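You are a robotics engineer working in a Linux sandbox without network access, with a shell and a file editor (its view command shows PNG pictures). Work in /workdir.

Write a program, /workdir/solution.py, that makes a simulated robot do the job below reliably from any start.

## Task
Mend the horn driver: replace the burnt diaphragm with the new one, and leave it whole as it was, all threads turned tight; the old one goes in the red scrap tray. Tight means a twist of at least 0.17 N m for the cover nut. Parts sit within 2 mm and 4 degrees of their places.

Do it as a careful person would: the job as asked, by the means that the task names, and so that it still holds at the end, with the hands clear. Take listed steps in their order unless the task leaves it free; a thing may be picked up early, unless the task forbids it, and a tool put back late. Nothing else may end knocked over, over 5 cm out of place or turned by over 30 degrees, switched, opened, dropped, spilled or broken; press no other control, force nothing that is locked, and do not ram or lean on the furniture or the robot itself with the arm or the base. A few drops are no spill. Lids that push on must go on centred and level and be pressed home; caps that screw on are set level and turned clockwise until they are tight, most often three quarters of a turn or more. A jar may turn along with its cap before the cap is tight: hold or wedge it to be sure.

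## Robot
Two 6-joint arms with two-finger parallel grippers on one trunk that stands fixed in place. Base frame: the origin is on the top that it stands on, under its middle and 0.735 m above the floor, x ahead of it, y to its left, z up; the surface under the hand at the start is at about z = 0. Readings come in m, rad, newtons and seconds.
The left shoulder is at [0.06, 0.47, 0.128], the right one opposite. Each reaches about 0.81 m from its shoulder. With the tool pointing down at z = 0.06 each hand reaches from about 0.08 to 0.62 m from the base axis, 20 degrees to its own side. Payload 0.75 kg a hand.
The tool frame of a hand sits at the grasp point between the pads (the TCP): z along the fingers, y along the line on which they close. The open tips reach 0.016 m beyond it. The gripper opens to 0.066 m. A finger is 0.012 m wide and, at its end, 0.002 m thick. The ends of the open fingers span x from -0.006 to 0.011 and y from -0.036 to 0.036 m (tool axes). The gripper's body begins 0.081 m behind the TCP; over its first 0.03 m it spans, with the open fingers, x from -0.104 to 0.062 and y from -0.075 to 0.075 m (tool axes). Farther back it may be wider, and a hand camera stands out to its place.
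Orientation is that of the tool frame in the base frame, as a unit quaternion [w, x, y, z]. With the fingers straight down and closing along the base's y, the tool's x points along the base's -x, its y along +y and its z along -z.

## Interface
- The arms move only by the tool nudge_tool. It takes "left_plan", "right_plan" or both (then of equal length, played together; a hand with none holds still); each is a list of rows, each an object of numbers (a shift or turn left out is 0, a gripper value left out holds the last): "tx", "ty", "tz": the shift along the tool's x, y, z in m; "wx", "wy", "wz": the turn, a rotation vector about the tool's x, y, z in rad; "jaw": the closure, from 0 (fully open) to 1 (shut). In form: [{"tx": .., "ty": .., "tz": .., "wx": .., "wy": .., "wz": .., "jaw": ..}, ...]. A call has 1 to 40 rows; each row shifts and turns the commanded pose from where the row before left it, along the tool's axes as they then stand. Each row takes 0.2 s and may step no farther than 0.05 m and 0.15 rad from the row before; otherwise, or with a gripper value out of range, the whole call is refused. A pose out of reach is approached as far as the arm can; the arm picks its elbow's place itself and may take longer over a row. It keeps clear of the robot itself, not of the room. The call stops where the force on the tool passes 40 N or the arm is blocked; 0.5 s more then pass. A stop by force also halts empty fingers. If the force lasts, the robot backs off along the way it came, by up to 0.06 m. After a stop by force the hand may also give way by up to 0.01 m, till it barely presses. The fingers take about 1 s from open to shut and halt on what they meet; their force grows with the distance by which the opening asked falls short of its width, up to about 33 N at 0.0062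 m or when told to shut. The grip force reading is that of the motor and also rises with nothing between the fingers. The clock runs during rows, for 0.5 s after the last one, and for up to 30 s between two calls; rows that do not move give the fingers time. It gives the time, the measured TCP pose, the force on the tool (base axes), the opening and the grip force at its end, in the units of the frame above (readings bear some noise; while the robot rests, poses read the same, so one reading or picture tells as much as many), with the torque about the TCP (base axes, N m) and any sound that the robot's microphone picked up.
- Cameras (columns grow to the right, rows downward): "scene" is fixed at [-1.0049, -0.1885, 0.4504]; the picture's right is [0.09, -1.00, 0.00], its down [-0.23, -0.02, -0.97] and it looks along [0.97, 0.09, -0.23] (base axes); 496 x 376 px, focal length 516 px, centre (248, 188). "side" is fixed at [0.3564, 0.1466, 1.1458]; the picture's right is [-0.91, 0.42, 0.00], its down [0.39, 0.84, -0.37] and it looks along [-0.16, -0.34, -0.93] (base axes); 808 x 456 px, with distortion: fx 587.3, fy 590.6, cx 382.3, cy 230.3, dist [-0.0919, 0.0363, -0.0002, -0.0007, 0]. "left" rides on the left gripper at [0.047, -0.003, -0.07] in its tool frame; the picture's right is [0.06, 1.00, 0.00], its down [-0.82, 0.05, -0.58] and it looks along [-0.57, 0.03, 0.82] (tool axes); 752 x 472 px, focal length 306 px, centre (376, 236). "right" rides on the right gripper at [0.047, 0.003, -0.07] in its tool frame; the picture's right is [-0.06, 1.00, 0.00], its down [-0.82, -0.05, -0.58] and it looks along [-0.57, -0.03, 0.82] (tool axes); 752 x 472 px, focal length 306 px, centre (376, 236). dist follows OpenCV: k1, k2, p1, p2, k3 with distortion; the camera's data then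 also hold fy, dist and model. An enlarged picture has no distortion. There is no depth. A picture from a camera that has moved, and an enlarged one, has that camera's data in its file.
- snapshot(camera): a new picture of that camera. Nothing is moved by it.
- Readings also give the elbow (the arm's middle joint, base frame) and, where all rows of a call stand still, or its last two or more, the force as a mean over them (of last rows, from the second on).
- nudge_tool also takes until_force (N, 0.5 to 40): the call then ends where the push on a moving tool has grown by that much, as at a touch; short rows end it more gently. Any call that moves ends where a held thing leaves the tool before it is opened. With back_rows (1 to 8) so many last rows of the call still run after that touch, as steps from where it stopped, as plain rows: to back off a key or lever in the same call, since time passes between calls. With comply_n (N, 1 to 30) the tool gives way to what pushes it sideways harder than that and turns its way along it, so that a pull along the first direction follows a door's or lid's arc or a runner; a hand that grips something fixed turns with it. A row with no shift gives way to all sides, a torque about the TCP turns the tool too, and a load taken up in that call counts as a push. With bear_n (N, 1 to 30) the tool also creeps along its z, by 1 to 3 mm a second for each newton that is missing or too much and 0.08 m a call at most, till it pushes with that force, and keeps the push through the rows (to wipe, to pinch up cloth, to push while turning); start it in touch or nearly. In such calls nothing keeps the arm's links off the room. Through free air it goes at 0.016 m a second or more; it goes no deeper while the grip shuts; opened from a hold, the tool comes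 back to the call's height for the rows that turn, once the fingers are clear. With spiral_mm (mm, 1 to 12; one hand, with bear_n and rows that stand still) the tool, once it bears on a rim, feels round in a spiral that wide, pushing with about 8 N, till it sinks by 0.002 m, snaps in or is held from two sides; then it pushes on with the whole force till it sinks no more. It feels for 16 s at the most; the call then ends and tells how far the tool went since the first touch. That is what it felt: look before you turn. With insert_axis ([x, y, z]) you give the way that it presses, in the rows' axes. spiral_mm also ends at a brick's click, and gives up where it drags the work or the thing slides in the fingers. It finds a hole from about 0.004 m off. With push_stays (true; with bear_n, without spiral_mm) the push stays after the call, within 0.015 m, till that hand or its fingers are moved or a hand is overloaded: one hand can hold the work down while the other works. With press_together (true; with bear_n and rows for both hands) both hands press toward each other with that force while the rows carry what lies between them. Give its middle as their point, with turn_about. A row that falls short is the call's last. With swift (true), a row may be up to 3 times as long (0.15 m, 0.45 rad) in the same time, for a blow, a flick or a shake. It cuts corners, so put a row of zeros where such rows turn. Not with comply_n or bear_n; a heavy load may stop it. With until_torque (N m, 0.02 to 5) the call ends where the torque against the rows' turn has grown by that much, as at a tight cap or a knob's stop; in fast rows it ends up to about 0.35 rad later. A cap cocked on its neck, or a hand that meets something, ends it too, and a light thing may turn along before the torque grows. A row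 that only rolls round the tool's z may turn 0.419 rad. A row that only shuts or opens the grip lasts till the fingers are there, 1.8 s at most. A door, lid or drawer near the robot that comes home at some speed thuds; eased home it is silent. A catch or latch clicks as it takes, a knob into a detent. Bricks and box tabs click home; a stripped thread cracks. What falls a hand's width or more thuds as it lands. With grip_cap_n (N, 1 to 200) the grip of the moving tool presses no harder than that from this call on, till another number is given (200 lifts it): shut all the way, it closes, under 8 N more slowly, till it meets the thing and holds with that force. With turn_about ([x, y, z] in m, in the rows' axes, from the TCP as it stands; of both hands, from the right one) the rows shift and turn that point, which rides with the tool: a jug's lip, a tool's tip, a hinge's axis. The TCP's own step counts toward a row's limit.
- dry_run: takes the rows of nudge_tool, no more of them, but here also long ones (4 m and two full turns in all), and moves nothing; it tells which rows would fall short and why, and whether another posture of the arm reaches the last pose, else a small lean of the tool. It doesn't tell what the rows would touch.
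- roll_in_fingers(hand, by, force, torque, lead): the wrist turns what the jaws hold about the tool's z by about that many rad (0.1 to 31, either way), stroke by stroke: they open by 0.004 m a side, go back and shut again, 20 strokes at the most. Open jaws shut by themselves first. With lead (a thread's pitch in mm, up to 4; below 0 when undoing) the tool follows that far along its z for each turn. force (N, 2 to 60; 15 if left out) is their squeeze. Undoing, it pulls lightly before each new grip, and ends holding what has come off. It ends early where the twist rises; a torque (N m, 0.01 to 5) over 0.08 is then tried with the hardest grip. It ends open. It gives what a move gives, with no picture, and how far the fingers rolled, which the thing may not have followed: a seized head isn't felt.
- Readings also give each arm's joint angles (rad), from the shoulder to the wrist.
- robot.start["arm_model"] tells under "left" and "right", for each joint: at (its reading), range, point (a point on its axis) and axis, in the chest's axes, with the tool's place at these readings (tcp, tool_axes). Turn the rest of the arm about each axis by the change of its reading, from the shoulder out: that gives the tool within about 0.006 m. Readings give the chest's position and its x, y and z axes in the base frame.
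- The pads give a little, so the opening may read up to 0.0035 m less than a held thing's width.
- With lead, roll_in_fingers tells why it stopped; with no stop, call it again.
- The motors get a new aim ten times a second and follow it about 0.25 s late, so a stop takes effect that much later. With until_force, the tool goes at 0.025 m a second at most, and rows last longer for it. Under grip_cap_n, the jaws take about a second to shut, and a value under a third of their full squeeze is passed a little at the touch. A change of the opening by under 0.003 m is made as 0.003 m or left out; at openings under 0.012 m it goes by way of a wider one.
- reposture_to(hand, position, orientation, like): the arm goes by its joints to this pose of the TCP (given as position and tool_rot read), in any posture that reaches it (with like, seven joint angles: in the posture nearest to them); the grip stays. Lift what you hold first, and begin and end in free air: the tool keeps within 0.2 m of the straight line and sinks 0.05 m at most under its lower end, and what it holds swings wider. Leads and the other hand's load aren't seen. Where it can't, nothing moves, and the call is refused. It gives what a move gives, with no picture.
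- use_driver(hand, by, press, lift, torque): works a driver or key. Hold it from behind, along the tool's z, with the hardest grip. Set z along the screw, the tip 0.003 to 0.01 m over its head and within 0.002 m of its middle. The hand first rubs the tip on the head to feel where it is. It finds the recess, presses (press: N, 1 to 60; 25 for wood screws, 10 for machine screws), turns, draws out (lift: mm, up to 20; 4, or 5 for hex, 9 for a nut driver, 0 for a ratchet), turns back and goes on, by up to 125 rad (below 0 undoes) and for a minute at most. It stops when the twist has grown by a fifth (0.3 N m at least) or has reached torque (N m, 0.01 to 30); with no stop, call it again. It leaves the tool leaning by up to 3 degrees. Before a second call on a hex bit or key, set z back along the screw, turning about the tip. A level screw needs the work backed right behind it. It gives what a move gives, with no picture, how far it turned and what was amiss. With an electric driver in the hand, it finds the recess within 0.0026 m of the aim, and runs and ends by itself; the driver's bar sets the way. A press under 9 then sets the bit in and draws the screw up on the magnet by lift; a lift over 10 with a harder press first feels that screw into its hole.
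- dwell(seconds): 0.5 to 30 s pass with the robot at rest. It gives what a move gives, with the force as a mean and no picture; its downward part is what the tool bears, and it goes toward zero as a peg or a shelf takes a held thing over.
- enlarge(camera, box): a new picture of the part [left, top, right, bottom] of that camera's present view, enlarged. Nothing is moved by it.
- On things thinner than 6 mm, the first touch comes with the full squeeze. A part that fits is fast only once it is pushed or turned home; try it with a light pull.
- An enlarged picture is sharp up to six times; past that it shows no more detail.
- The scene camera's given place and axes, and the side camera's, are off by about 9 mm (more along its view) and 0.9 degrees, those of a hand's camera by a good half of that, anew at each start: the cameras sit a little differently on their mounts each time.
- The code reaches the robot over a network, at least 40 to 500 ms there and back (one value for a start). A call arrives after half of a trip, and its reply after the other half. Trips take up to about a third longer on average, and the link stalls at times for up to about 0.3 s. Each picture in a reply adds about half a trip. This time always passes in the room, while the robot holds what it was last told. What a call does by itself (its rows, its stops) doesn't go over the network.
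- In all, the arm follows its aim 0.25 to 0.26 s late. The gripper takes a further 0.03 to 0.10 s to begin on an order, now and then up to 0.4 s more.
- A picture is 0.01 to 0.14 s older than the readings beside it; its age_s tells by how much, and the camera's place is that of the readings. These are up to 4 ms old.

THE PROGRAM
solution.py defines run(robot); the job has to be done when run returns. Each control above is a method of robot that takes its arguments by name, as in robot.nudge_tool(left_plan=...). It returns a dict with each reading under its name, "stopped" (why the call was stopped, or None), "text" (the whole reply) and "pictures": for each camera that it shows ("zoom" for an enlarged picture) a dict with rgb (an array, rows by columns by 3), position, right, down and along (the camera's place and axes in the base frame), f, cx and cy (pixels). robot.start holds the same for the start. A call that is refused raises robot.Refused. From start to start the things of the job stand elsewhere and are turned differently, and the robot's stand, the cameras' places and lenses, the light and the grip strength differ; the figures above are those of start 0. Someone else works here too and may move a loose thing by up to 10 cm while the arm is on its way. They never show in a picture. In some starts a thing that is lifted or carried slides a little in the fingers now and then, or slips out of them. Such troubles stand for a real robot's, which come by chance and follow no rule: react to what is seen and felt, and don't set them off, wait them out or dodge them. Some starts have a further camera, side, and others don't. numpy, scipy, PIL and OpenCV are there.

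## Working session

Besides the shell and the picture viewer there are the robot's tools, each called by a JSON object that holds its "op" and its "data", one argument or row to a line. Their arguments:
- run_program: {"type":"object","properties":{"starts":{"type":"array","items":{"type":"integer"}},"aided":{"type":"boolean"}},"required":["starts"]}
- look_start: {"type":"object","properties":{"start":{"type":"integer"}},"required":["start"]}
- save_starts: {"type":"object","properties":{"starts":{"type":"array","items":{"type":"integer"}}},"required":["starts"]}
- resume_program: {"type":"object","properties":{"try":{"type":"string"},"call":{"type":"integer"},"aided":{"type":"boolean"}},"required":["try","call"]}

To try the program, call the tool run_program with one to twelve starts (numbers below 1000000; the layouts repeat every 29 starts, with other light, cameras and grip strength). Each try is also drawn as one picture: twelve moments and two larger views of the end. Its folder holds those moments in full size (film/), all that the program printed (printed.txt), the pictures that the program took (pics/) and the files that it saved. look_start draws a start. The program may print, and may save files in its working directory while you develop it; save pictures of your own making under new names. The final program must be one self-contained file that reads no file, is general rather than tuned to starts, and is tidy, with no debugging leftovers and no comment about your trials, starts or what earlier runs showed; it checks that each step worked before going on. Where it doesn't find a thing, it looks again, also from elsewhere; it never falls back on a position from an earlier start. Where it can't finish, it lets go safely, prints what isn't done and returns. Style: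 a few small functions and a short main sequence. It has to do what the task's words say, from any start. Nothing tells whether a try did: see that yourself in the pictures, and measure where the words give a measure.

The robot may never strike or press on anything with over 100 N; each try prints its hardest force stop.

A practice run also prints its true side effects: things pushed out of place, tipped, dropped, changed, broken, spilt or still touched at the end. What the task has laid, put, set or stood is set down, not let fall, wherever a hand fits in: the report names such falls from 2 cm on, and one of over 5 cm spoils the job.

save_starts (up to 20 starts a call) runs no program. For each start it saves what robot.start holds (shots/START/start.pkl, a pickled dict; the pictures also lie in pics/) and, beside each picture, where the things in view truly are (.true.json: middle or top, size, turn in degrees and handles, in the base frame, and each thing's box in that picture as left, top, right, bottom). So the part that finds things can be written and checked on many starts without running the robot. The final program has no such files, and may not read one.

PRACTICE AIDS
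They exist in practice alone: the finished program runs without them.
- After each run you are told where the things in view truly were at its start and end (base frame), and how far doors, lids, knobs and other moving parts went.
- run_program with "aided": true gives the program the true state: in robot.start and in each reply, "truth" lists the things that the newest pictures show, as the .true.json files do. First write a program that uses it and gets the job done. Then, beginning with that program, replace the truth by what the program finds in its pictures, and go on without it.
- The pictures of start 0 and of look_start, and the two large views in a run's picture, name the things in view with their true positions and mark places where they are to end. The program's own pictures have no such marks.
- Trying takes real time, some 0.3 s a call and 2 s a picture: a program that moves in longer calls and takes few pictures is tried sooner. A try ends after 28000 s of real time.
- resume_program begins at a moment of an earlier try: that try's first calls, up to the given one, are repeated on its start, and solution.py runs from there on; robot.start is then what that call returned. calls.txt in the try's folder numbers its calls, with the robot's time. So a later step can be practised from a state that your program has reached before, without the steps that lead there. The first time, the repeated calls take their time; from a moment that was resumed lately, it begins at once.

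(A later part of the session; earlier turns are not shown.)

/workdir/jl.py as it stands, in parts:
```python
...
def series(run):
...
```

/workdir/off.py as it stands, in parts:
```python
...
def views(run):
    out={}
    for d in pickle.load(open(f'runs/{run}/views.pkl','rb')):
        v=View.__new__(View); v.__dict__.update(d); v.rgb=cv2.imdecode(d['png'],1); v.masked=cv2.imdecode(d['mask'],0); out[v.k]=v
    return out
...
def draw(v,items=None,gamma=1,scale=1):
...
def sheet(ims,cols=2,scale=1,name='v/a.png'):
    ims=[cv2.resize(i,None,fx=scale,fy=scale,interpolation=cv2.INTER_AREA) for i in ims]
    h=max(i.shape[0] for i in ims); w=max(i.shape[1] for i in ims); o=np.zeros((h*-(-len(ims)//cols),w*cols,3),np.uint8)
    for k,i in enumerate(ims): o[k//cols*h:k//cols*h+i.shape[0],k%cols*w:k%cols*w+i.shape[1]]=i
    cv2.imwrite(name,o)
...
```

```bash
cd /workdir && cat src/d_job.py; cat src/z_dev.py; cat src/t8.py
```

```text
# ---------------------------------------------------------------- taking and setting down

def opening(part):
    return min(part.width + 12 * MM, OPEN)


def grip_pose(part, yaw, height=0):
    return hand_down(part.place[:3, 3] + (0, 0, height + part.grip + TIP), yaw)


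def grip_yaw(bench, part):
    """On the driver the fingers close across the line of the studs; elsewhere wherever they have most room."""
    if bench.over_driver(part.place):
        yaws = yaw_of(bench.driver.place) + np.array([0, np.pi])
    else:
        yaws = yaw_of(part.place) + np.arange(0, 360, part.period or 15) * DEG
    return bench.roomiest(grip_pose(part, 0)[:3, 3], yaws, opening(part), yaw_of(bench.hand.pose), part)


def reach_for(bench, part):
    """Put the open fingers around the part, sighting it on the way down and finding it anew if it has gone."""
    hand = bench.hand
    hand.jaws(opening(part))
    for _ in range(5):
        yaw = grip_yaw(bench, part)
        bench.travel(grip_pose(part, yaw, 40 * MM))
        for height, reach in ((18 * MM, 15), (0, 5), (0, 4)):
            view = bench.look()
            if not bench.sees(part, view, reach):
                break
            hand.go(grip_pose(part, yaw, height), 1 * MM, 1 * MM, pace=6 * MM)
        else:
            return
        hand.go(grip_pose(part, yaw, 60 * MM))
        bench.find(part, [bench.look()])
    raise Trouble(f"the {part.name} cannot be reached")


def grip(bench, part):
    hand = bench.hand
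    hand.jaws(0)
    if abs(hand.gap - part.width) > 4 * MM:
        raise Slipped(f"the {part.name} is not between the fingers")
    bench.held, bench.grasp = part, inv(hand.pose) @ part.place


def note_seat(part):
    """Keep where a seated part is seen, so that the camera's bias cancels when it is put back."""
    if part.sits:
        part.seat[:3, 3] = part.place[:3, 3]


def take(bench, part):
    reach_for(bench, part)
    note_seat(part)
    grip(bench, part)
    bench.hand.rise(20 * MM, pace=4 * MM)
    bench.look()


def holding(bench, place, yaw):
    """The hand's pose, at this yaw, that holds its part level at this place."""
    tool = place @ inv(bench.grasp)
    return yawed(place[:3, 3], yaw - yaw_of(tool)) @ pose(-place[:3, 3]) @ tool


def release(bench, gap):
    part, bench.held = bench.held, None
    part.place = bench.hand.pose @ bench.grasp
    bench.hand.jaws(gap)


def set_down(bench, spot):
    """Stand the held part on this point below the hand, and see that it stays."""
    hand, part = bench.hand, bench.held
    goal = holding(bench, pose(spot), yaw_of(hand.pose))
    hand.go(raised(goal, 8 * MM), pace=10 * MM)
    bench.look()
    hand.toward(raised(holding(bench, pose(spot), yaw_of(goal)), -1.5 * MM), pace=2 * MM, touching=True)
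    release(bench, opening(part))
    hand.rise(40 * MM, pace=8 * MM)
    if not bench.sees(part, bench.look(), 6):
        raise Slipped(f"the {part.name} did not stay where it was put")


def park(bench):
    yaw = yaw_of(bench.hand.pose)
    spot = bench.free_spot(bench.held, yaw)
    bench.travel(holding(bench, pose(spot + (0, 0, 30 * MM)), yaw))
    set_down(bench, spot)


def scrap(bench):
    hand, tray = bench.hand, bench.tray
    for _ in range(4):
        yaws = yaw_of(tray.place) + np.array([0.5, -0.5]) * np.pi
        yaw = bench.roomiest(tray.place[:3, 3] + (0, 0, 30 * MM), yaws, OPEN, yaw_of(hand.pose), tray)
        bench.travel(holding(bench, raised(tray.place, 70 * MM), yaw))
        view = bench.look()
        if bench.sees(tray, view, 15):
            return set_down(bench, tray.place[:3, 3] + (0, 0, 4 * MM))
        bench.find(tray, [view])
    raise Trouble("the scrap tray cannot be reached")


def lower_onto(bench, place, lead_in, yaws):
    """Lower the held part onto its place on the driver, steering it by sight; lift it again if it lands beside."""
    hand = bench.hand
    yaw = bench.roomiest(raised(place, 25 * MM)[:3, 3], yaws, hand.gap, yaws[0], None)
    bench.travel(holding(bench, raised(place, lead_in + 14 * MM), yaw))
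    for _ in range(8):
        bench.look()
        hand.check(hand.toward(holding(bench, raised(place, lead_in + 4 * MM), yaw), pace=2 * MM))
        for depth in (1 * MM, 2 * MM, 2 * MM):
            bench.look()
            beside, above = offset(hand.pose @ bench.grasp, place)
            if above < 0.8 * MM and beside < 1.5 * MM:
                return
            if depth > 1 * MM and above > lead_in - 0.3 * MM:
                break
            hand.toward(holding(bench, raised(place, -depth), yaw), pace=2 * MM, touching=True)
        hand.rise(lead_in + 14 * MM - above, pace=4 * MM)
    raise Trouble(f"the {bench.held.name} does not go onto its seat")


def install(bench, lead_in):
    """Seat the held part on the driver, let go and see that it sits."""
    part = bench.held
    yaws = yaw_of(part.seat) + np.array([0, np.pi])
    if part.period:
        yaws += yaw_of(part.seat @ inv(bench.grasp)) - yaws[0]
    lower_onto(bench, part.seat, lead_in, yaws)
    release(bench, opening(part))
    bench.hand.rise(25 * MM, pace=6 * MM)
    if not (bench.sees(part, bench.look(), 6) and part.sits):
        raise Slipped(f"the {part.name} does not sit on its seat")


# ---------------------------------------------------------------- the nuts

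PITCH, THREAD = 1 * MM, 6 * MM                            # a nut rises so far in a turn, and until it is free
SWING, NUT_GAP = 30 * DEG, 33 * MM                        # the fingers' room beside the cover
TWIST = 0.26                                              # N m beyond the wrist's friction, well over the 0.17 asked


def stroke(way):
    """Rows that turn a nut by a sixth of a turn, clockwise for way 1, and bring the open fingers back."""
    turn = [{"wz": way * SWING / 1.5, "tz": way * PITCH / 18}] * 3
    return [{"jaw": 1}, *turn, {}, {"jaw": 1 - NUT_GAP / OPEN}] + [{"wz": -way * SWING / 1.5}] * 3


def nut_yaw(bench, nut):
    """The middle of the hand's swing at this nut: camera outward, unless the wrist would run out."""
    yaws = yaw_of(nut.seat) + np.array([0, np.pi])
    return min(yaws, key=lambda yaw: max(abs(bench.hand.wrist(hand_down(nut.seat[:3, 3], yaw))) + SWING, 2.8))


def gauge(bench, nut):
    """How high the nut stands over its seat."""
    for reach in (4, 8):
        if bench.sees(nut, bench.look(), reach) and offset(nut.place, nut.seat)[0] < 3 * MM:
            return offset(nut.place, nut.seat)[1]
    raise Slipped(f"the {nut.name} is not on its stud")


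def straddle(bench, nut, swing):
    goal = grip_pose(nut, nut_yaw(bench, nut) + swing)
    if not bench.hand.near(goal, 2 * MM, 1.5 * MM, 3 * DEG):
        bench.hand.go(goal, 1 * MM, 1 * MM, pace=6 * MM)


def spin(bench, nut, way, count):
    """Turn the nut by so many strokes, and give its height then."""
    straddle(bench, nut, way * SWING)
    bench.hand.check(bench.hand.play(stroke(way) * count))
    return gauge(bench, nut)


def unscrew(bench, nut):
    """Undo the nut until it rises no more, and lift it off, still turning so that the thread cannot catch."""
    hand, yaw = bench.hand, nut_yaw(bench, nut) + SWING
    hand.jaws(NUT_GAP)
    bench.travel(grip_pose(nut, yaw, 50 * MM))
    for height in (16 * MM, 0):
        bench.look()
        hand.go(grip_pose(nut, yaw, height), 1 * MM, 1.5 * MM, pace=6 * MM)
    height = gauge(bench, nut)
    note_seat(nut)
    for _ in range(16):
        before, height = height, spin(bench, nut, -1, 4)
        if height > THREAD - 0.7 * PITCH and height - before < PITCH / 3:
            break
    else:
        raise Trouble(f"the {nut.name} does not come undone")
    straddle(bench, nut, -SWING)
    grip(bench, nut)
    hand.play([{"wz": -SWING / 4, "tz": -lift * MM} for lift in (0, 0, 0, 2, 3, 4, 4, 4)], touching=True)
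    hand.rise(8 * MM, pace=4 * MM)
    bench.look()


def screw_on(bench):
    """Set the held nut on its stud, run it nearly down and tighten it."""
    hand, nut = bench.hand, bench.held
    lower_onto(bench, raised(nut.seat, THREAD), 2 * MM, [nut_yaw(bench, nut) + SWING])
    hand.play([{"wz": SWING / 1.5}] * 3, touching=True)
    release(bench, NUT_GAP)
    height = gauge(bench, nut)
    for _ in range(14):
        count = min(4, int(6 * (height / PITCH - 0.5)))
        if count < 1:
            return tighten(bench, nut)
        height = spin(bench, nut, 1, count)
    raise Trouble(f"the {nut.name} does not run down")


def twist_after(hand, turn):
    hand.play([{"wz": turn}], touching=True)
    return hand.twist


def tighten(bench, nut):
    """Turn on by feel, in smaller steps once the nut bites, until it holds against the full twist."""
    hand, end = bench.hand, nut_yaw(bench, nut) - SWING
    for _ in range(12):
        straddle(bench, nut, SWING + 4 * DEG)
        friction = np.mean([twist_after(hand, 1.5 * DEG) for _ in range(5)][1:])
        hand.jaws(0)
        felt = [0, 0]
        while np.mean(felt[-2:]) < TWIST and wrap(yaw_of(hand.pose) - end) > 4 * DEG and len(felt) < 40:
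            felt.append(twist_after(hand, (2 if felt[-1] > 0.07 else 7) * DEG) - friction)
        print('felt', round(friction, 3), np.array(felt))
        hand.jaws(NUT_GAP)
        if abs(gauge(bench, nut)) < 0.7 * MM and np.mean(felt[-2:]) >= TWIST:
            return hand.rise(40 * MM, pace=8 * MM)
    raise Trouble(f"the {nut.name} does not get tight")


# ---------------------------------------------------------------- the job

def move(bench, part, fetch, deliver):
    """Fetch a part and deliver it; if it slips out on the way, find it and take it up again."""
    for _ in range(5):
        try:
            fetch(bench, part)
            return deliver(bench)
        except Slipped as slip:
            print(f"{slip}; looking for it")
            recover(bench, part)
            fetch = take
    raise Trouble(f"the {part.name} keeps slipping")


def recover(bench, part):
    bench.held = None
    bench.hand.jaws(OPEN)
    bench.hand.rise(max(0.16 - bench.hand.pose[2, 3], 0))
    part.place = yawed((*bench.hand.pose[:2, 3], 0), yaw_of(part.place))
    bench.find(part, [bench.hand.look()])


def steps(bench):
    moves = [(f"take off the {nut.name}", nut, unscrew, park) for nut in bench.nuts]
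    moves += [("take off the cover", bench.cover, take, park),
              ("scrap the burnt diaphragm", bench.old, take, scrap),
              ("fit the new diaphragm", bench.new, take, partial(install, lead_in=7 * MM)),
              ("put the cover on", bench.cover, take, partial(install, lead_in=14 * MM))]
    moves += [(f"tighten the {nut.name}", nut, take, screw_on) for nut in bench.nuts]
    return [("find the parts", bench.survey)] + [(name, partial(move, bench, *how)) for name, *how in moves]


# ---- development only
import pickle, time, sys, traceback
np.set_printoptions(precision=2, suppress=True, linewidth=170)
class Spy:
    def __init__(s, robot):
        s.robot, s.start, s.Refused, s.log, s.base, s.views, s.fits = robot, robot.start, robot.Refused, [('start', {}, robot.start)], 0, [], []
    def __getattr__(s, name):
        def call(**kw):
            r = getattr(s.robot, name)(**kw); s.log.append((name, kw, r))
            if name == 'nudge_tool' and (r['stopped'] or extra(r)): print('  !', s.n, r['stopped'], extra(r), r['right_ft_force'], r['right_finger_gap'])
            return r
        return call
    @property
    def n(s): return s.base + len(s.log) - 1
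    def save(s):
        pickle.dump([(a, b, {k: v for k, v in r.items() if k != 'pictures'}) for a, b, r in s.log], open('log.pkl', 'wb'))
        out = []
        for v in s.views:
            d = {k: x for k, x in v.__dict__.items() if k not in ('slopes', 'grain', 'rgb', 'masked')}
            d['png'] = cv2.imencode('.png', v.rgb)[1]; d['mask'] = cv2.imencode('.png', v.masked)[1]; out.append(d)
        pickle.dump(out, open('views.pkl', 'wb'))
_look = Hand.look
def _spy_look(self, *a, **k):
    v = _look(self, *a, **k); r = self.robot
    v.k, v.truth, v.gap, v.mount, v.camera0, v.fits = r.n, r.log[-1][2].get('truth'), self.gap, self.mount, v.camera, []; r.views.append(v); return v
Hand.look = _spy_look
def mname(m):
    for n in ('COVER', 'NUT', 'DIAPHRAGM', 'TRAY', 'DRIVER'):
        if m.edges.shape == globals()[n].edges.shape and np.allclose(m.edges, globals()[n].edges): return n
    return 'BODY' if m.edges.shape == BODY.edges.shape else 'other'
QUIET = False
_locate = View.locate
def _spy_locate(self, model, guess, flat, *a, **k):
    f, m = _locate(self, model, guess, flat, *a, **k); who = sys._getframe(1).f_code.co_name
    if hasattr(self, 'fits'): self.fits.append((mname(model), inv(self.camera) @ f, m, who))
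    if not QUIET and (who != 'sight_driver' or m < 0.65): print('   ', getattr(self, 'k', ''), who, mname(model), flat, round(m, 2), fmt(step_between(guess, f)), 'at', f[:3, 3]*1e3)
    return f, m
View.locate = _spy_locate
def fmt(step): return f"{step[:3]*1e3} mm {step[3:]/DEG} deg"
def state(hand, tag='', ref=None):
    r = hand.reply
    print(hand.robot.n, tag, 't', r['time_s'], fmt(step_between(ref, hand.pose)) if ref is not None else hand.pose[:3,3]*1e3, 'yaw', round(yaw_of(hand.pose)/DEG), 'F', r['right_ft_force'], 'gap', r['right_finger_gap'], 'err', fmt(hand.error))
def extra(r): return [l for l in r['text'].split('\n') if not l.startswith(('left', 'right', 'chest', 'time_s'))] or ''
def truth(robot, name):
    for n, kw, r in robot.log[::-1]:
        if r.get('truth'): return [(t.get('centre'), t['yaw'], t.get('tilt'), t.get('foot_top_z')) for t in r['truth'] if t['name'] == name]
def trace(owner, name):
    get, put = (owner.get, owner.__setitem__) if isinstance(owner, dict) else (partial(getattr, owner), partial(setattr, owner))
    f = get(name)
    def g(*a, **k):
        hand = a[0] if isinstance(a[0], Hand) else a[0].hand
        try: out = f(*a, **k)
        except Exception as e:
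            state(hand, f'{name} RAISED {e!r}'); raise
        state(hand, name + ' ' + ' '.join(x.name for x in a if isinstance(x, Part)) + ('' if out is None or isinstance(out, (np.ndarray, View)) else f' -> {round(out*1e3, 2) if isinstance(out, float) else out}')); return out
    put(name, g)
def keep(bench, tag):
    hand = bench.hand; robot = hand.robot; print('CHECKPOINT', tag, robot.n)
    data = lambda o: {k: v for k, v in o.__dict__.items() if isinstance(v, (np.ndarray, dict, float, int, tuple, type(None)))}
    start = {k: v for k, v in robot.start.items()}
    h = data(hand); h['reply'] = {k: v for k, v in hand.reply.items() if k != 'pictures'}
    pickle.dump(dict(hand=h, start=start, n=robot.n, bench=data(bench), parts={p.name: {k: v for k, v in data(p).items() if k not in ('model', 'paint', 'period', 'width', 'grip')} for p in [bench.driver] + bench.parts}), open(f'ck_{tag}.pkl', 'wb'))
def restore(robot, run, tag):
    s = pickle.load(open(f'/workdir/runs/{run}/ck_{tag}.pkl', 'rb'))
    robot.start, robot.base = s['start'], s['n']
    hand = Hand(robot); hand.__dict__.update(s['hand']); bench = Bench(hand); bench.__dict__.update(s['bench'])
    for p in [bench.driver] + bench.parts: p.__dict__.update(s['parts'][p.name])
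    bench.new.seat = bench.old.seat
    return bench
def run(robot):
    spy = Spy(robot); out = sys.stdout; sys.stdout = open('trace.txt', 'w')
    try: main(spy)
    except Exception: traceback.print_exc(file=sys.stdout)
    finally:
        spy.save(); sys.stdout.close(); sys.stdout = out
        L = open('trace.txt').read().split('\n')
        print('\n'.join([l[:150] for l in L if 'RAISED' in l or l.startswith('  !') or 'looking for' in l][:8] + [l[:150] for l in L if l.startswith('=====')][-1:] + L[-2:]))
RESUME = None
def main(robot):
    for n in ('find_driver', 'square_up', 'find', 'travel'): trace(Bench, n)
    for n in ('reach_for', 'grip', 'set_down', 'lower_onto', 'install', 'gauge', 'unscrew', 'tighten', 'release', 'recover'): trace(globals(), n)
    bench = restore(robot, RESUME[0], RESUME[1]) if RESUME else Bench(Hand(robot))
    for k, (name, step) in enumerate(steps(bench)):
        if RESUME and k <= RESUME[1]: continue
        print('=====', k, name); step(); keep(bench, k)
    print('ALL DONE')
```

```bash
cd /workdir && ls runs | tail -30; free -m; nproc; cat off.py; cat jl.py; tail -60 runs/017_start4/trace.txt | cut -c1-190
```

```text
006_start1
006_start2
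006_start3
006_start4
007_start5
008_start5
009_start5
010_start5
011_start5
012_start5
013_start1
013_start2
013_start3
014_start0
014_start18
014_start26
014_start7
015_start0
015_start7
016_start0
016_start26
016_start7
017_start0
017_start1
017_start18
017_start2
017_start26
017_start3
017_start4
017_start7
               total        used        free      shared  buff/cache   available
Mem:            3987         337        3569          13         306        3649
Swap:              0           0           0
2
import sys,pickle,glob
src=''.join(open(f).read() for f in ['src/a_core.py','src/b_hand.py']+sorted(glob.glob('src/[c-s]_*.py'))+['src/z_dev.py'])
exec(src)
def views(run):
    out={}
    for d in pickle.load(open(f'runs/{run}/views.pkl','rb')):
        v=View.__new__(View); v.__dict__.update(d); v.rgb=cv2.imdecode(d['png'],1); v.masked=cv2.imdecode(d['mask'],0); out[v.k]=v
    return out
def log(run): return pickle.load(open(f'runs/{run}/log.pkl','rb'))
class Fake: pass
def bench_of(run,tag): return restore(Fake(),run,tag)
def draw(v,items=None,gamma=1,scale=1):
    im=(255*(v.rgb[...,::-1]/255.)**gamma).astype(np.uint8)
    if scale!=1: im=cv2.resize(im,None,fx=scale,fy=scale,interpolation=cv2.INTER_CUBIC)
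    txt=''
    if items is None:
        items=[(globals()[n],v.camera@f) for n,f,m,w in v.fits if n!='other']; txt=' '.join(f'{n[:3]}{m:.2f}' for n,f,m,w in v.fits)
    for k,it in enumerate(items):
        u=v.outline(*it)[1] if isinstance(it,tuple) else v.pixels(it)
        for a in np.round((u+.5)*scale-.5).astype(int): cv2.circle(im,tuple(map(int,a)),1,[(0,255,0),(0,0,255),(255,255,0),(255,0,255),(0,255,255)][k%5],-1)
    cv2.putText(im,f'{v.k} {txt}',(5,20),0,.7,(0,255,255),2)
    return im
def sheet(ims,cols=2,scale=1,name='v/a.png'):
    ims=[cv2.resize(i,None,fx=scale,fy=scale,interpolation=cv2.INTER_AREA) for i in ims]
    h=max(i.shape[0] for i in ims); w=max(i.shape[1] for i in ims); o=np.zeros((h*-(-len(ims)//cols),w*cols,3),np.uint8)
    for k,i in enumerate(ims): o[k//cols*h:k//cols*h+i.shape[0],k%cols*w:k%cols*w+i.shape[1]]=i
    cv2.imwrite(name,o)
def ground_pic(b,scale=3):
    g=b.ground(); im=cv2.applyColorMap((np.sqrt(g/0.4).clip(0,1)*255).astype(np.uint8),cv2.COLORMAP_JET)
    im=im[10:170,90:239]
    return cv2.resize(np.ascontiguousarray(im[::-1]),None,fx=scale,fy=scale,interpolation=cv2.INTER_NEAREST)
exec(open('off.py').read())
def series(run):
    L=log(run); f=Fake(); f.start=pickle.load(open(sorted(glob.glob(f'runs/{run}/ck_*.pkl'))[0],'rb'))['start']; h=Hand(f); cmd=h.reading; out=[]; prev=h.reading; q0=np.array(h.reply['right_joint angles'])[JOINTS]
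    for k,(n,kw,r) in enumerate(L):
        if n!='nudge_tool': continue
        h.reply=r; c0=cmd
        for row in kw['right_plan']:
            s=[row.get(a,0) for a in AXES]; cmd=cmd@pose(s[:3],s[3:])
        if r['stopped']: cmd=h.reading
        J=h.jacobian(); e=np.linalg.solve(J,step_between(h.reading,cmd)); tau=-J.T@np.r_[r['right_ft_force'],r['right_ft_torque']]
        q=np.array(r['right_joint angles'])[JOINTS]
        out.append(dict(k=k,e=e,tau=tau,dq=q-q0,q=q,F=r['right_ft_force'],z=r['right_position'][2],rows=kw['right_plan'],J=J,dx=step_between(prev,h.reading),dc=np.linalg.solve(J,step_between(c0,cmd)),stopped=r['stopped'])); q0=q; prev=h.reading
    return out
def plot(x,y,c=None,title='',w=300,h=240,xl=None,yl=None):
    im=np.full((h,w,3),255,np.uint8); x=np.array(x,float); y=np.array(y,float)
    xl=xl or np.percentile(x,[1,99])+np.array([-1,1])*0.1*np.ptp(np.percentile(x,[1,99])); yl=yl or np.percentile(y,[1,99])+np.array([-1,1])*0.1*np.ptp(np.percentile(y,[1,99]))
    X=lambda v:int((v-xl[0])/(xl[1]-xl[0]+1e-12)*(w-1)); Y=lambda v:int((1-(v-yl[0])/(yl[1]-yl[0]+1e-12))*(h-1))
    for lim,ax in ((xl,0),(yl,1)):
        st=10**np.floor(np.log10((lim[1]-lim[0])/2.5+1e-12)); st*=2 if (lim[1]-lim[0])/st>10 else 1; st*=2.5 if (lim[1]-lim[0])/st>10 else 1
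        for t in np.arange(np.ceil(lim[0]/st)*st,lim[1],st):
            col=(120,)*3 if abs(t)<st/100 else (225,)*3
            if ax==0: cv2.line(im,(X(t),0),(X(t),h),col); cv2.putText(im,f'{t:.3g}' if abs(t)>st/100 else '0',(X(t)-8,h-3),0,.33,(0,0,0))
            else: cv2.line(im,(0,Y(t)),(w,Y(t)),col); cv2.putText(im,f'{t:.3g}' if abs(t)>st/100 else '0',(1,Y(t)+3),0,.33,(0,0,0))
    C={'r':(0,0,220),'b':(220,0,0),'g':(0,160,0),'k':(0,0,0)}
    for k,(a,b) in enumerate(zip(x,y)): cv2.circle(im,(X(a),Y(b)),2,C[c[k] if c is not None else 'k'],-1)
    cv2.putText(im,title,(30,12),0,.42,(0,0,0)); cv2.rectangle(im,(0,0),(w-1,h-1),(0,0,0)); return im
    302 check_grasp COVER 12 0.43 [-0.39  0.85 -0.37] mm [-0.56 -0.67  0.56] deg at [147.5  -71.09  87.74]
    302 check_grasp COVER 12 0.42 [-3.17  4.49  0.72] mm [3.06 0.41 0.16] deg at [144.72 -67.46  88.83]
    302 check_grasp COVER 12 0.42 [-3.19  4.51  0.75] mm [-2.49 -5.2  -0.43] deg at [144.7  -67.43  88.86]
    302 check_grasp COVER 12 0.19 [-6.5  6.5  4.3] mm [-0.97 -3.2   0.46] deg at [141.4  -65.45  92.4 ]
    304 check_grasp COVER 4 0.91 [ 0.02  0.01 -0.02] mm [ 0.01 -0.05  0.01] deg at [152.15 -75.16  79.4 ]
    306 check_grasp COVER 4 0.5 [ 1.06 -0.84  4.9 ] mm [ 1.62 -1.37  0.6 ] deg at [150.96 -73.38  74.83]
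    306 check_grasp COVER 12 0.34 [ 1.11 -3.63 -6.08] mm [-8.58  7.27 -2.02] deg at [151.01 -76.17  63.85]
    306 check_grasp COVER 12 0.75 [ 1.25 -1.56  0.91] mm [6.15 7.   1.79] deg at [151.16 -74.1   70.84]
    306 check_grasp COVER 12 0.83 [ 1.05 -1.35  0.72] mm [0.99 1.82 1.32] deg at [150.95 -73.89  70.65]
    306 check_grasp COVER 12 0.5 [ 1.07 -0.82  4.91] mm [ 1.72 -1.46  0.58] deg at [150.97 -73.36  74.84]
    306 check_grasp COVER 12 0.34 [-2.19  1.27 -0.28] mm [-4.15 -1.64  0.08] deg at [147.72 -71.27  69.65]
    306 check_grasp COVER 12 0.26 [-5.02  3.67  0.33] mm [-3.71 -0.1  -0.5 ] deg at [144.88 -68.87  70.26]
    306 check_grasp COVER 12 0.32 [-6.03  7.93  2.92] mm [ 2.2  -2.99 -0.67] deg at [143.87 -64.61  72.85]
    308 check_grasp COVER 4 0.85 [ 0.85 -0.85  0.45] mm [-4.21 -4.56 -0.39] deg at [150.92 -73.46  71.08]
    311 check_grasp COVER 4 0.3 [ 1.22 -1.02  2.17] mm [ 0.78 -0.29 -0.46] deg at [152.02 -72.07  90.65]
    311 check_grasp COVER 12 0.25 [ 1.22 -3.24 -0.15] mm [-5.02  3.81 -0.59] deg at [152.02 -74.29  88.33]
    311 check_grasp COVER 12 0.79 [ 0.88 -0.87  0.5 ] mm [6.95 6.6  0.69] deg at [151.69 -71.92  88.97]
    311 check_grasp COVER 12 0.79 [ 0.88 -0.87  0.5 ] mm [1.3  0.98 0.15] deg at [151.69 -71.92  88.97]
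    311 check_grasp COVER 12 0.29 [ 1.23 -0.99  2.18] mm [ 0.93 -0.46 -0.48] deg at [152.04 -72.04  90.66]
    311 check_grasp COVER 12 0.34 [ 1.12 -0.78  3.57] mm [-3.52 -5.9  -1.16] deg at [151.92 -71.83  92.05]
    311 check_grasp COVER 12 0.14 [-5.4   7.04 -4.67] mm [-0.34 -5.46  0.23] deg at [145.4  -64.01  83.81]
    311 check_grasp COVER 12 0.12 [-8.42 10.34 -2.8 ] mm [ 2.22 -2.9  -0.07] deg at [142.39 -60.71  85.68]
    313 check_grasp COVER 4 0.81 [-0.02 -0.    0.01] mm [0.03 0.05 0.03] deg at [149.24 -76.32  79.2 ]
    315 check_grasp COVER 4 0.83 [ 0.94 -0.94  0.59] mm [-4.51 -4.92 -0.41] deg at [151.54 -72.63  71.39]
    317 check_grasp COVER 4 0.85 [ 0.74 -0.55  0.3 ] mm [-2.33 -2.79 -0.76] deg at [153.68 -73.28  77.31]
    317 sight_driver BODY 4 0.48 [ 2.16 -0.49 -2.97] mm [ 0.69 -0.68  0.72] deg at [151.82 -77.26  -2.97]
    319 check_grasp COVER 4 0.88 [ 0.02 -0.01  0.01] mm [-0.01 -0.03 -0.02] deg at [151.25 -71.36  89.66]
    321 check_grasp COVER 4 0.86 [-0.01  0.01 -0.02] mm [-0.03  0.01 -0.01] deg at [154.53 -72.13  95.64]
  ! 322 stopped in row 7 (right hand): the force on the tool passed its limit at 41 N (the readings are from after the stop); the commanded pose is now the measured one ['stops so far: 1, th
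    323 check_grasp COVER 4 0.86 [ 0.03 -0.02  0.01] mm [-0.02 -0.03 -0.  ] deg at [155.85 -69.05  98.63]
    323 sight_driver BODY 24 0.63 [-0.31  1.66  0.57] mm [ 1.11  0.22 -1.24] deg at [149.35 -75.11   0.57]
  ! 324 None ['stops so far: 1, the hardest at 41 N'] [-0.4, -5.0, 26.9] 0.0552
    325 check_grasp COVER 4 0.85 [ 0.  0. -0.] mm [-0.01 -0.    0.01] deg at [158.43 -67.37  99.12]
  ! 326 stopped in row 10 (right hand): the force on the tool passed its limit at 43 N (the readings are from after the stop); the commanded pose is now the measured one ['stops so far: 2, t
326 lower_onto RAISED Trouble('the hand met something') t 794.0 [159.49 -68.28 112.03] yaw -47 F [-0.7, -0.5, 4.6] gap 0.0552 err [4.09 4.42 9.53] mm [-1.1 -1.3 -3.3] deg
326 install RAISED Trouble('the hand met something') t 794.0 [159.49 -68.28 112.03] yaw -47 F [-0.7, -0.5, 4.6] gap 0.0552 err [4.09 4.42 9.53] mm [-1.1 -1.3 -3.3] deg
Traceback (most recent call last):
  File "solution.py", line 1076, in run
    try: main(spy)
         ~~~~^^^^^
  File "solution.py", line 1089, in main
    print('=====', k, name); step(); keep(bench, k)
                             ~~~~^^
  File "solution.py", line 979, in move
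    return deliver(bench)
  File "solution.py", line 1056, in g
    try: out = f(*a, **k)
               ~^^^^^^^^^
  File "solution.py", line 865, in install
    lower_onto(bench, part.seat, lead_in, yaws)
    ~~~~~~~~~~^^^^^^^^^^^^^^^^^^^^^^^^^^^^^^^^^
  File "solution.py", line 1056, in g
    try: out = f(*a, **k)
               ~^^^^^^^^^
  File "solution.py", line 846, in lower_onto
    hand.check(hand.toward(holding(bench, raised(place, lead_in + 4 * MM), yaw), pace=2 * MM))
    ~~~~~~~~~~^^^^^^^^^^^^^^^^^^^^^^^^^^^^^^^^^^^^^^^^^^^^^^^^^^^^^^^^^^^^^^^^^^^^^^^^^^^^^^^^
  File "solution.py", line 458, in check
    raise Slipped("the part slipped out") if self.gap < 10 * MM else Trouble("the hand met something")
<run_path>.Trouble: the hand met something
```

```bash
cd /workdir && ls runs/017_start4 | head -30; grep -n "CHECKPOINT\|=====" runs/017_start4/trace.txt; python3 -c "
exec(open('off.py').read())
V=views('017_start4'); ks=sorted(V); print(ks[-40:])
sheet([draw(V[k]) for k in (ks[-14],ks[-13],ks[-12],ks[-11])])
"; sed -n '/===== 6/,/302 check/p' runs/017_start4/trace.txt | cut -c1-170 | head -50
```

```text
calls.txt
ck_0.pkl
ck_1.pkl
ck_2.pkl
ck_3.pkl
ck_4.pkl
ck_5.pkl
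film
film.png
log.pkl
pics
printed.txt
solution.py
trace.txt
views.pkl
1:===== 0 find the parts
14:CHECKPOINT 0 27
15:===== 1 take off the first nut
68:CHECKPOINT 1 112
69:===== 2 take off the second nut
103:CHECKPOINT 2 174
104:===== 3 take off the cover
117:CHECKPOINT 3 198
118:===== 4 scrap the burnt diaphragm
133:CHECKPOINT 4 224
134:===== 5 fit the new diaphragm
150:CHECKPOINT 5 252
151:===== 6 put the cover on
240:    print('=====', k, name); step(); keep(bench, k)
[220, 224, 230, 234, 237, 240, 245, 247, 249, 252, 257, 261, 265, 268, 272, 274, 276, 278, 280, 282, 284, 287, 289, 291, 293, 295, 297, 299, 302, 304, 306, 308, 311, 313, 315, 317, 319, 321, 323, 325]
===== 6 put the cover on
256 travel  t 628.8 [  94.48 -287.76   67.62] yaw -45 F [0.4, 1.0, 2.3] gap 0.0654 err [-0.72  1.44  2.62] mm [2.54 1.19 0.31] deg
    257 sees COVER 15 0.95 [-0.2   0.9   1.19] mm [ 0.22  0.44 -0.52] deg at [  95.02 -284.25    3.09]
    261 sees COVER 5 0.93 [-0.56 -0.92 -1.48] mm [0.14 0.07 0.37] deg at [  94.46 -285.16    1.62]
    265 sees COVER 4 0.91 [-0.06 -1.   -0.48] mm [-0.34  0.11 -0.01] deg at [  94.4  -286.16    1.13]
265 reach_for cover t 674.6 [  94.28 -285.36   27.22] yaw -45 F [-0.1, -0.6, -1.2] gap 0.0654 err [-0.72  1.44  2.62] mm [2.54 1.19 0.31] deg
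266 grip cover t 677.0 [  94.38 -283.86   27.92] yaw -45 F [0.1, -1.2, 1.3] gap 0.057 err [-0.72  1.44  2.62] mm [2.54 1.19 0.31] deg
    268 check_grasp COVER 4 0.88 [0.53 1.65 0.46] mm [0.03 0.01 0.12] deg at [  95.34 -285.63   20.51]
271 travel  t 685.8 [150.48 -76.66 114.22] yaw -45 F [-0.5, 0.5, 1.9] gap 0.057 err [-0.72  1.44  2.62] mm [2.54 1.19 0.31] deg
    272 check_grasp COVER 4 0.95 [-0.22  0.28  0.32] mm [0.34 0.23 0.07] deg at [150.78 -77.13  88.22]
    274 check_grasp COVER 4 0.96 [ 0.01  0.   -0.02] mm [ 0.01 -0.01  0.02] deg at [152.59 -76.15  75.22]
    276 check_grasp COVER 4 0.93 [ 0.53 -0.88  4.4 ] mm [-1.08  0.31  0.19] deg at [153.18 -73.42  73.77]
    278 check_grasp COVER 4 0.9 [ 0.07 -0.14  0.21] mm [-0.21 -0.01 -0.1 ] deg at [152.81 -71.77  85.67]
    280 check_grasp COVER 4 0.91 [ 0.08  0.   -0.07] mm [ 0.06 -0.11  0.07] deg at [150.34 -75.09  76.4 ]
    282 check_grasp COVER 4 0.93 [ 0.36 -0.38  1.58] mm [-0.69 -1.07  0.09] deg at [149.76 -75.18  73.27]
    284 check_grasp COVER 4 0.88 [ 0.22 -0.26  0.81] mm [-0.86 -0.91 -0.03] deg at [149.85 -74.67  73.46]
    287 check_grasp COVER 4 0.44 [-1.23 -0.08  3.62] mm [-3.63 -2.14  2.6 ] deg at [148.47 -71.67  83.36]
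    287 check_grasp COVER 12 0.22 [ 5.94 -5.91  1.78] mm [0.42 0.85 0.86] deg at [155.64 -77.51  81.52]
    287 check_grasp COVER 12 0.53 [ 2.56 -2.95  1.52] mm [2.05 3.72 2.04] deg at [152.25 -74.54  81.25]
    287 check_grasp COVER 12 0.87 [ 1.5  -1.92  1.75] mm [-1.42 -0.11  2.3 ] deg at [151.2  -73.52  81.48]
    287 check_grasp COVER 12 0.43 [-1.08  1.06  3.94] mm [-1.73 -2.38  1.65] deg at [148.62 -70.54  83.67]
    287 check_grasp COVER 12 0.29 [-0.08 -0.19  4.12] mm [ 2.47 -0.05 -0.76] deg at [149.62 -71.78  83.86]
    287 check_grasp COVER 12 0.3 [-0.45  1.17  1.14] mm [-0.53 -3.15 -0.16] deg at [149.25 -70.42  80.87]
    287 check_grasp COVER 12 0.22 [-3.32  2.96  2.5 ] mm [-4.83 -4.1  -1.06] deg at [146.38 -68.64  82.24]
    289 check_grasp COVER 4 0.89 [0.02 0.08 0.02] mm [ 0.18 -0.09  0.11] deg at [150.16 -74.49  78.68]
    291 check_grasp COVER 4 0.88 [ 0.28 -0.84  0.71] mm [-2.02 -0.03  0.93] deg at [150.54 -72.13  73.86]
    293 check_grasp COVER 4 0.84 [ 0.04 -0.06  0.09] mm [-0.18  0.01  0.12] deg at [151.7  -68.87  87.49]
    295 check_grasp COVER 4 0.86 [-0.    0.01  0.01] mm [ 0.03 -0.02 -0.01] deg at [150.52 -74.19  79.93]
    297 check_grasp COVER 4 0.53 [ 0.03 -0.13  0.53] mm [-3.74 -4.12 -0.46] deg at [149.84 -73.54  68.02]
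    297 check_grasp COVER 12 0.45 [ 4.93 -4.15  0.32] mm [3.94 1.36 0.21] deg at [154.75 -77.56  67.81]
    297 check_grasp COVER 12 0.42 [ 3.84 -2.77  0.51] mm [ 1.44 -1.45  0.74] deg at [153.65 -76.18  68.  ]
    297 check_grasp COVER 12 0.85 [ 1.16 -1.2   0.32] mm [-0.63 -0.98  0.29] deg at [150.97 -74.62  67.81]
    297 check_grasp COVER 12 0.55 [ 0.57 -0.63  0.41] mm [-4.91 -5.36 -0.28] deg at [150.38 -74.04  67.9 ]
    297 check_grasp COVER 12 0.16 [-4.89  3.88  2.71] mm [-1.21  0.7  -1.39] deg at [144.92 -69.53  70.2 ]
    297 check_grasp COVER 12 0.29 [ 0.46 -0.84 -7.83] mm [-5.33  1.23 -0.77] deg at [150.28 -74.25  59.66]
    297 check_grasp COVER 12 0.28 [ 0.57 -0.09 -8.01] mm [-6.82 -3.51 -1.43] deg at [150.38 -73.5   59.49]
    299 check_grasp COVER 4 0.38 [-1.96  1.7   3.22] mm [-0.89  0.77 -0.59] deg at [146.05 -71.49  70.05]
    299 check_grasp COVER 12 0.34 [ 4.46 -6.09  4.16] mm [-1.97  1.23 -0.69] deg at [152.47 -79.27  70.99]
    299 check_grasp COVER 12 0.48 [ 4.   -3.65  1.49] mm [-0.97 -2.48 -0.39] deg at [152.02 -76.84  68.32]
    299 check_grasp COVER 12 0.88 [ 1.2  -1.2   0.45] mm [-0.55 -0.79  0.41] deg at [149.21 -74.39  67.28]
    299 check_grasp COVER 12 0.38 [-1.97  1.69  3.22] mm [-0.91  0.79 -0.59] deg at [146.05 -71.49  70.05]
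    299 check_grasp COVER 12 0.29 [-3.9   5.35  4.53] mm [ 4.08 -2.23 -0.93] deg at [144.11 -67.84  71.37]
    299 check_grasp COVER 12 0.21 [-5.56  4.43  5.09] mm [-3.27 -4.34  0.94] deg at [142.45 -68.76  71.92]
    299 check_grasp COVER 12 0.19 [-10.86  10.66   2.26] mm [ 2.57  0.19 -0.44] deg at [137.15 -62.53  69.09]
    302 check_grasp COVER 4 0.43 [-0.4   0.86 -0.37] mm [-0.55 -0.66  0.56] deg at [147.5  -71.09  87.74]
```

View /workdir/v/a.png

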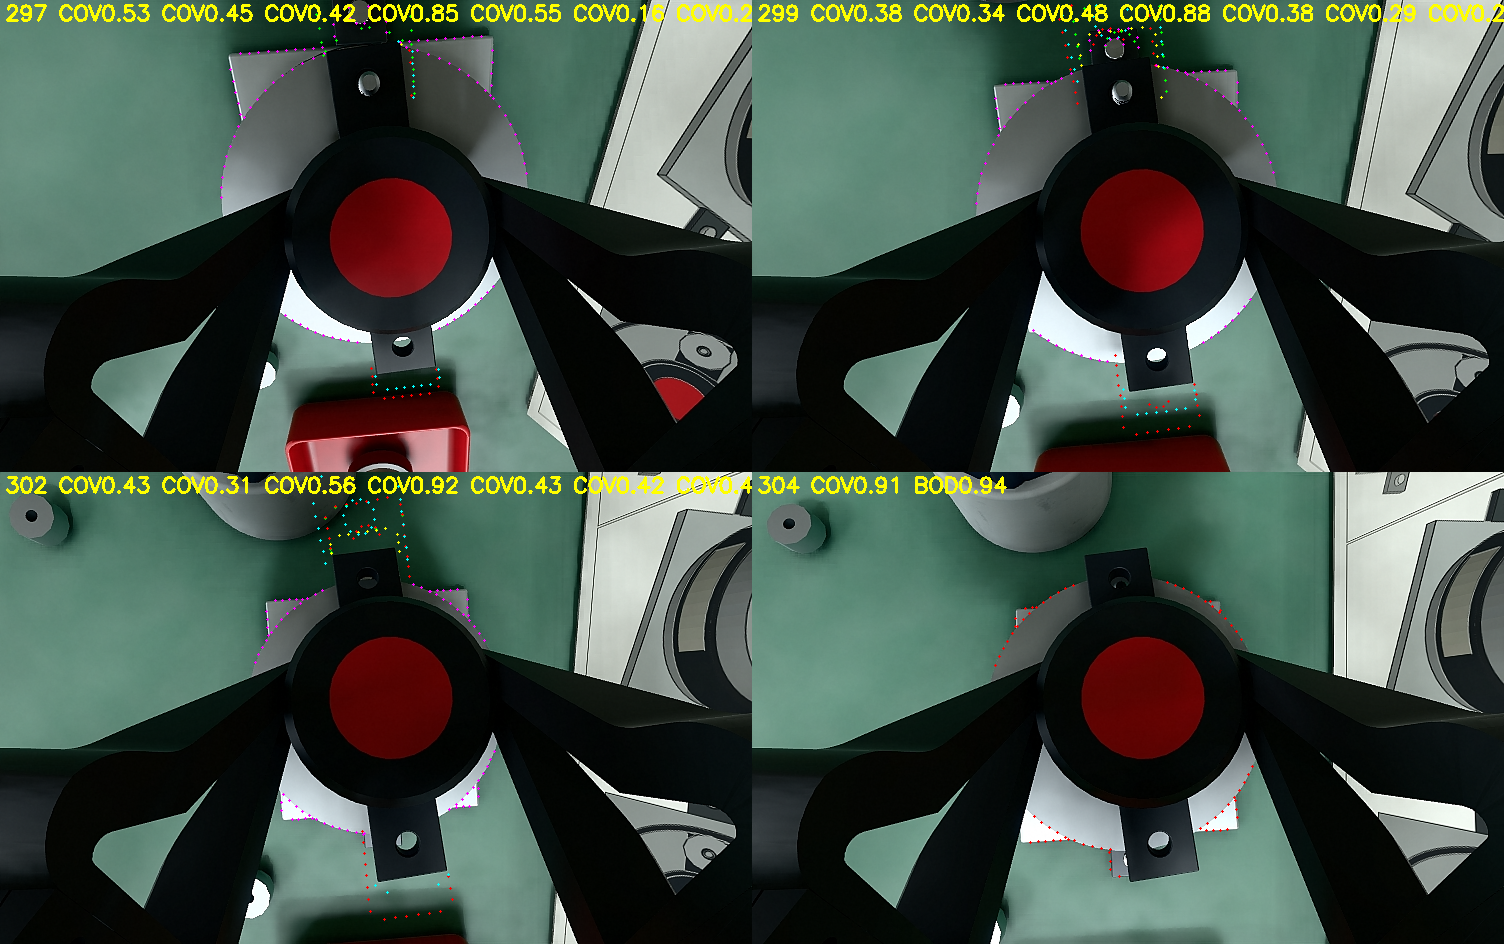

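```bash
cd /workdir && df -h . | tail -1; du -sh runs; cat > /tmp/band.py <<'E'
exec(open('jl.py').read())
import os
for run in ['015_start0','015_start7','016_start0','016_start26','016_start7','017_start4']:
    try: S=series(run)
    except Exception as e: print(run,e); continue
    print(run,len(S))
    for j in range(6):
        last=None; out=[]
        for s in S:
            if s['stopped'] or abs(s['F'][2])>12 or len(s['rows'])>12: last=None; continue
            if abs(s['dq'][j])>0.0015:
                sg=np.sign(s['dq'][j])
                if last is not None and last[0]!=sg and abs(s['dq'][j])<0.08: out.append(sg*(s['e'][j]-last[1])/2*1e3)
                last=(sg,s['e'][j])
        print('  joint',j,len(out),np.percentile(out,[10,25,50,75,90]) if out else '')
E
python3 /tmp/band.py
```

```text
/dev/vda        252G  3.2G   78G   4% /
1.4G	runs
015_start0 40
  joint 0 7 [0.27 1.14 2.11 3.56 4.51]
  joint 1 4 [-1.03 -0.18  3.39  6.91  7.71]
  joint 2 4 [ 8.95  9.29  9.55  9.95 10.56]
  joint 3 13 [-0.54  0.48  1.4   2.89  3.82]
  joint 4 8 [-0.55  1.93  2.77  3.95  5.94]
  joint 5 4 [-0.15  0.64  1.42  2.28  3.19]
015_start7 44
  joint 0 9 [0.78 1.37 2.47 3.32 3.67]
  joint 1 4 [ 7.52  8.52  9.22  9.94 10.97]
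  joint 2 7 [1.06 4.8  6.98 8.81 9.77]
  joint 3 11 [0.87 1.47 3.11 4.07 4.19]
  joint 4 8 [0.96 2.61 3.16 3.53 4.24]
  joint 5 6 [-0.96  0.09  0.82  2.51  3.27]
016_start0 242
  joint 0 37 [-0.16  0.53  1.18  1.91  2.47]
  joint 1 35 [ 7.62  9.84 12.14 13.64 15.12]
  joint 2 45 [4.13 5.37 7.   8.08 9.62]
  joint 3 68 [-2.54 -1.22  0.8   1.96  3.07]
  joint 4 61 [-0.73  1.25  2.69  4.41  5.56]
  joint 5 47 [-0.99  0.12  1.72  2.76  5.02]
016_start26 165
  joint 0 30 [-0.28  0.33  0.86  2.44  3.11]
  joint 1 24 [ 4.6   6.3  11.34 13.66 15.11]
  joint 2 22 [3.03 5.08 8.09 8.96 9.63]
  joint 3 38 [-1.19  0.55  2.16  3.44  4.41]
  joint 4 28 [-0.53  1.02  2.2   4.2   5.29]
  joint 5 33 [-2.87 -0.31  1.44  2.8   4.56]
016_start7 76
  joint 0 15 [-0.68 -0.    1.1   1.93  2.92]
  joint 1 11 [-2463.36  -352.56    11.24    12.68    13.52]
  joint 2 14 [-3852.39     0.68     6.61     9.33    10.9 ]
  joint 3 21 [-1.93 -0.38  1.91  3.17  5.38]
  joint 4 21 [-2347.43     0.64     1.81     3.21     4.78]
  joint 5 10 [-0.46  0.22  1.45  3.93  4.89]
017_start4 225
  joint 0 33 [-1.75  0.26  1.62  2.7   3.47]
  joint 1 27 [ 6.94  8.36  9.46 11.9  12.96]
  joint 2 43 [2.42 4.39 6.33 8.11 9.64]
  joint 3 48 [-0.82  0.03  1.    1.76  3.45]
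  joint 4 46 [0.5  1.6  2.32 4.17 5.6 ]
  joint 5 44 [-1.52 -0.03  1.44  2.44  3.7 ]
```

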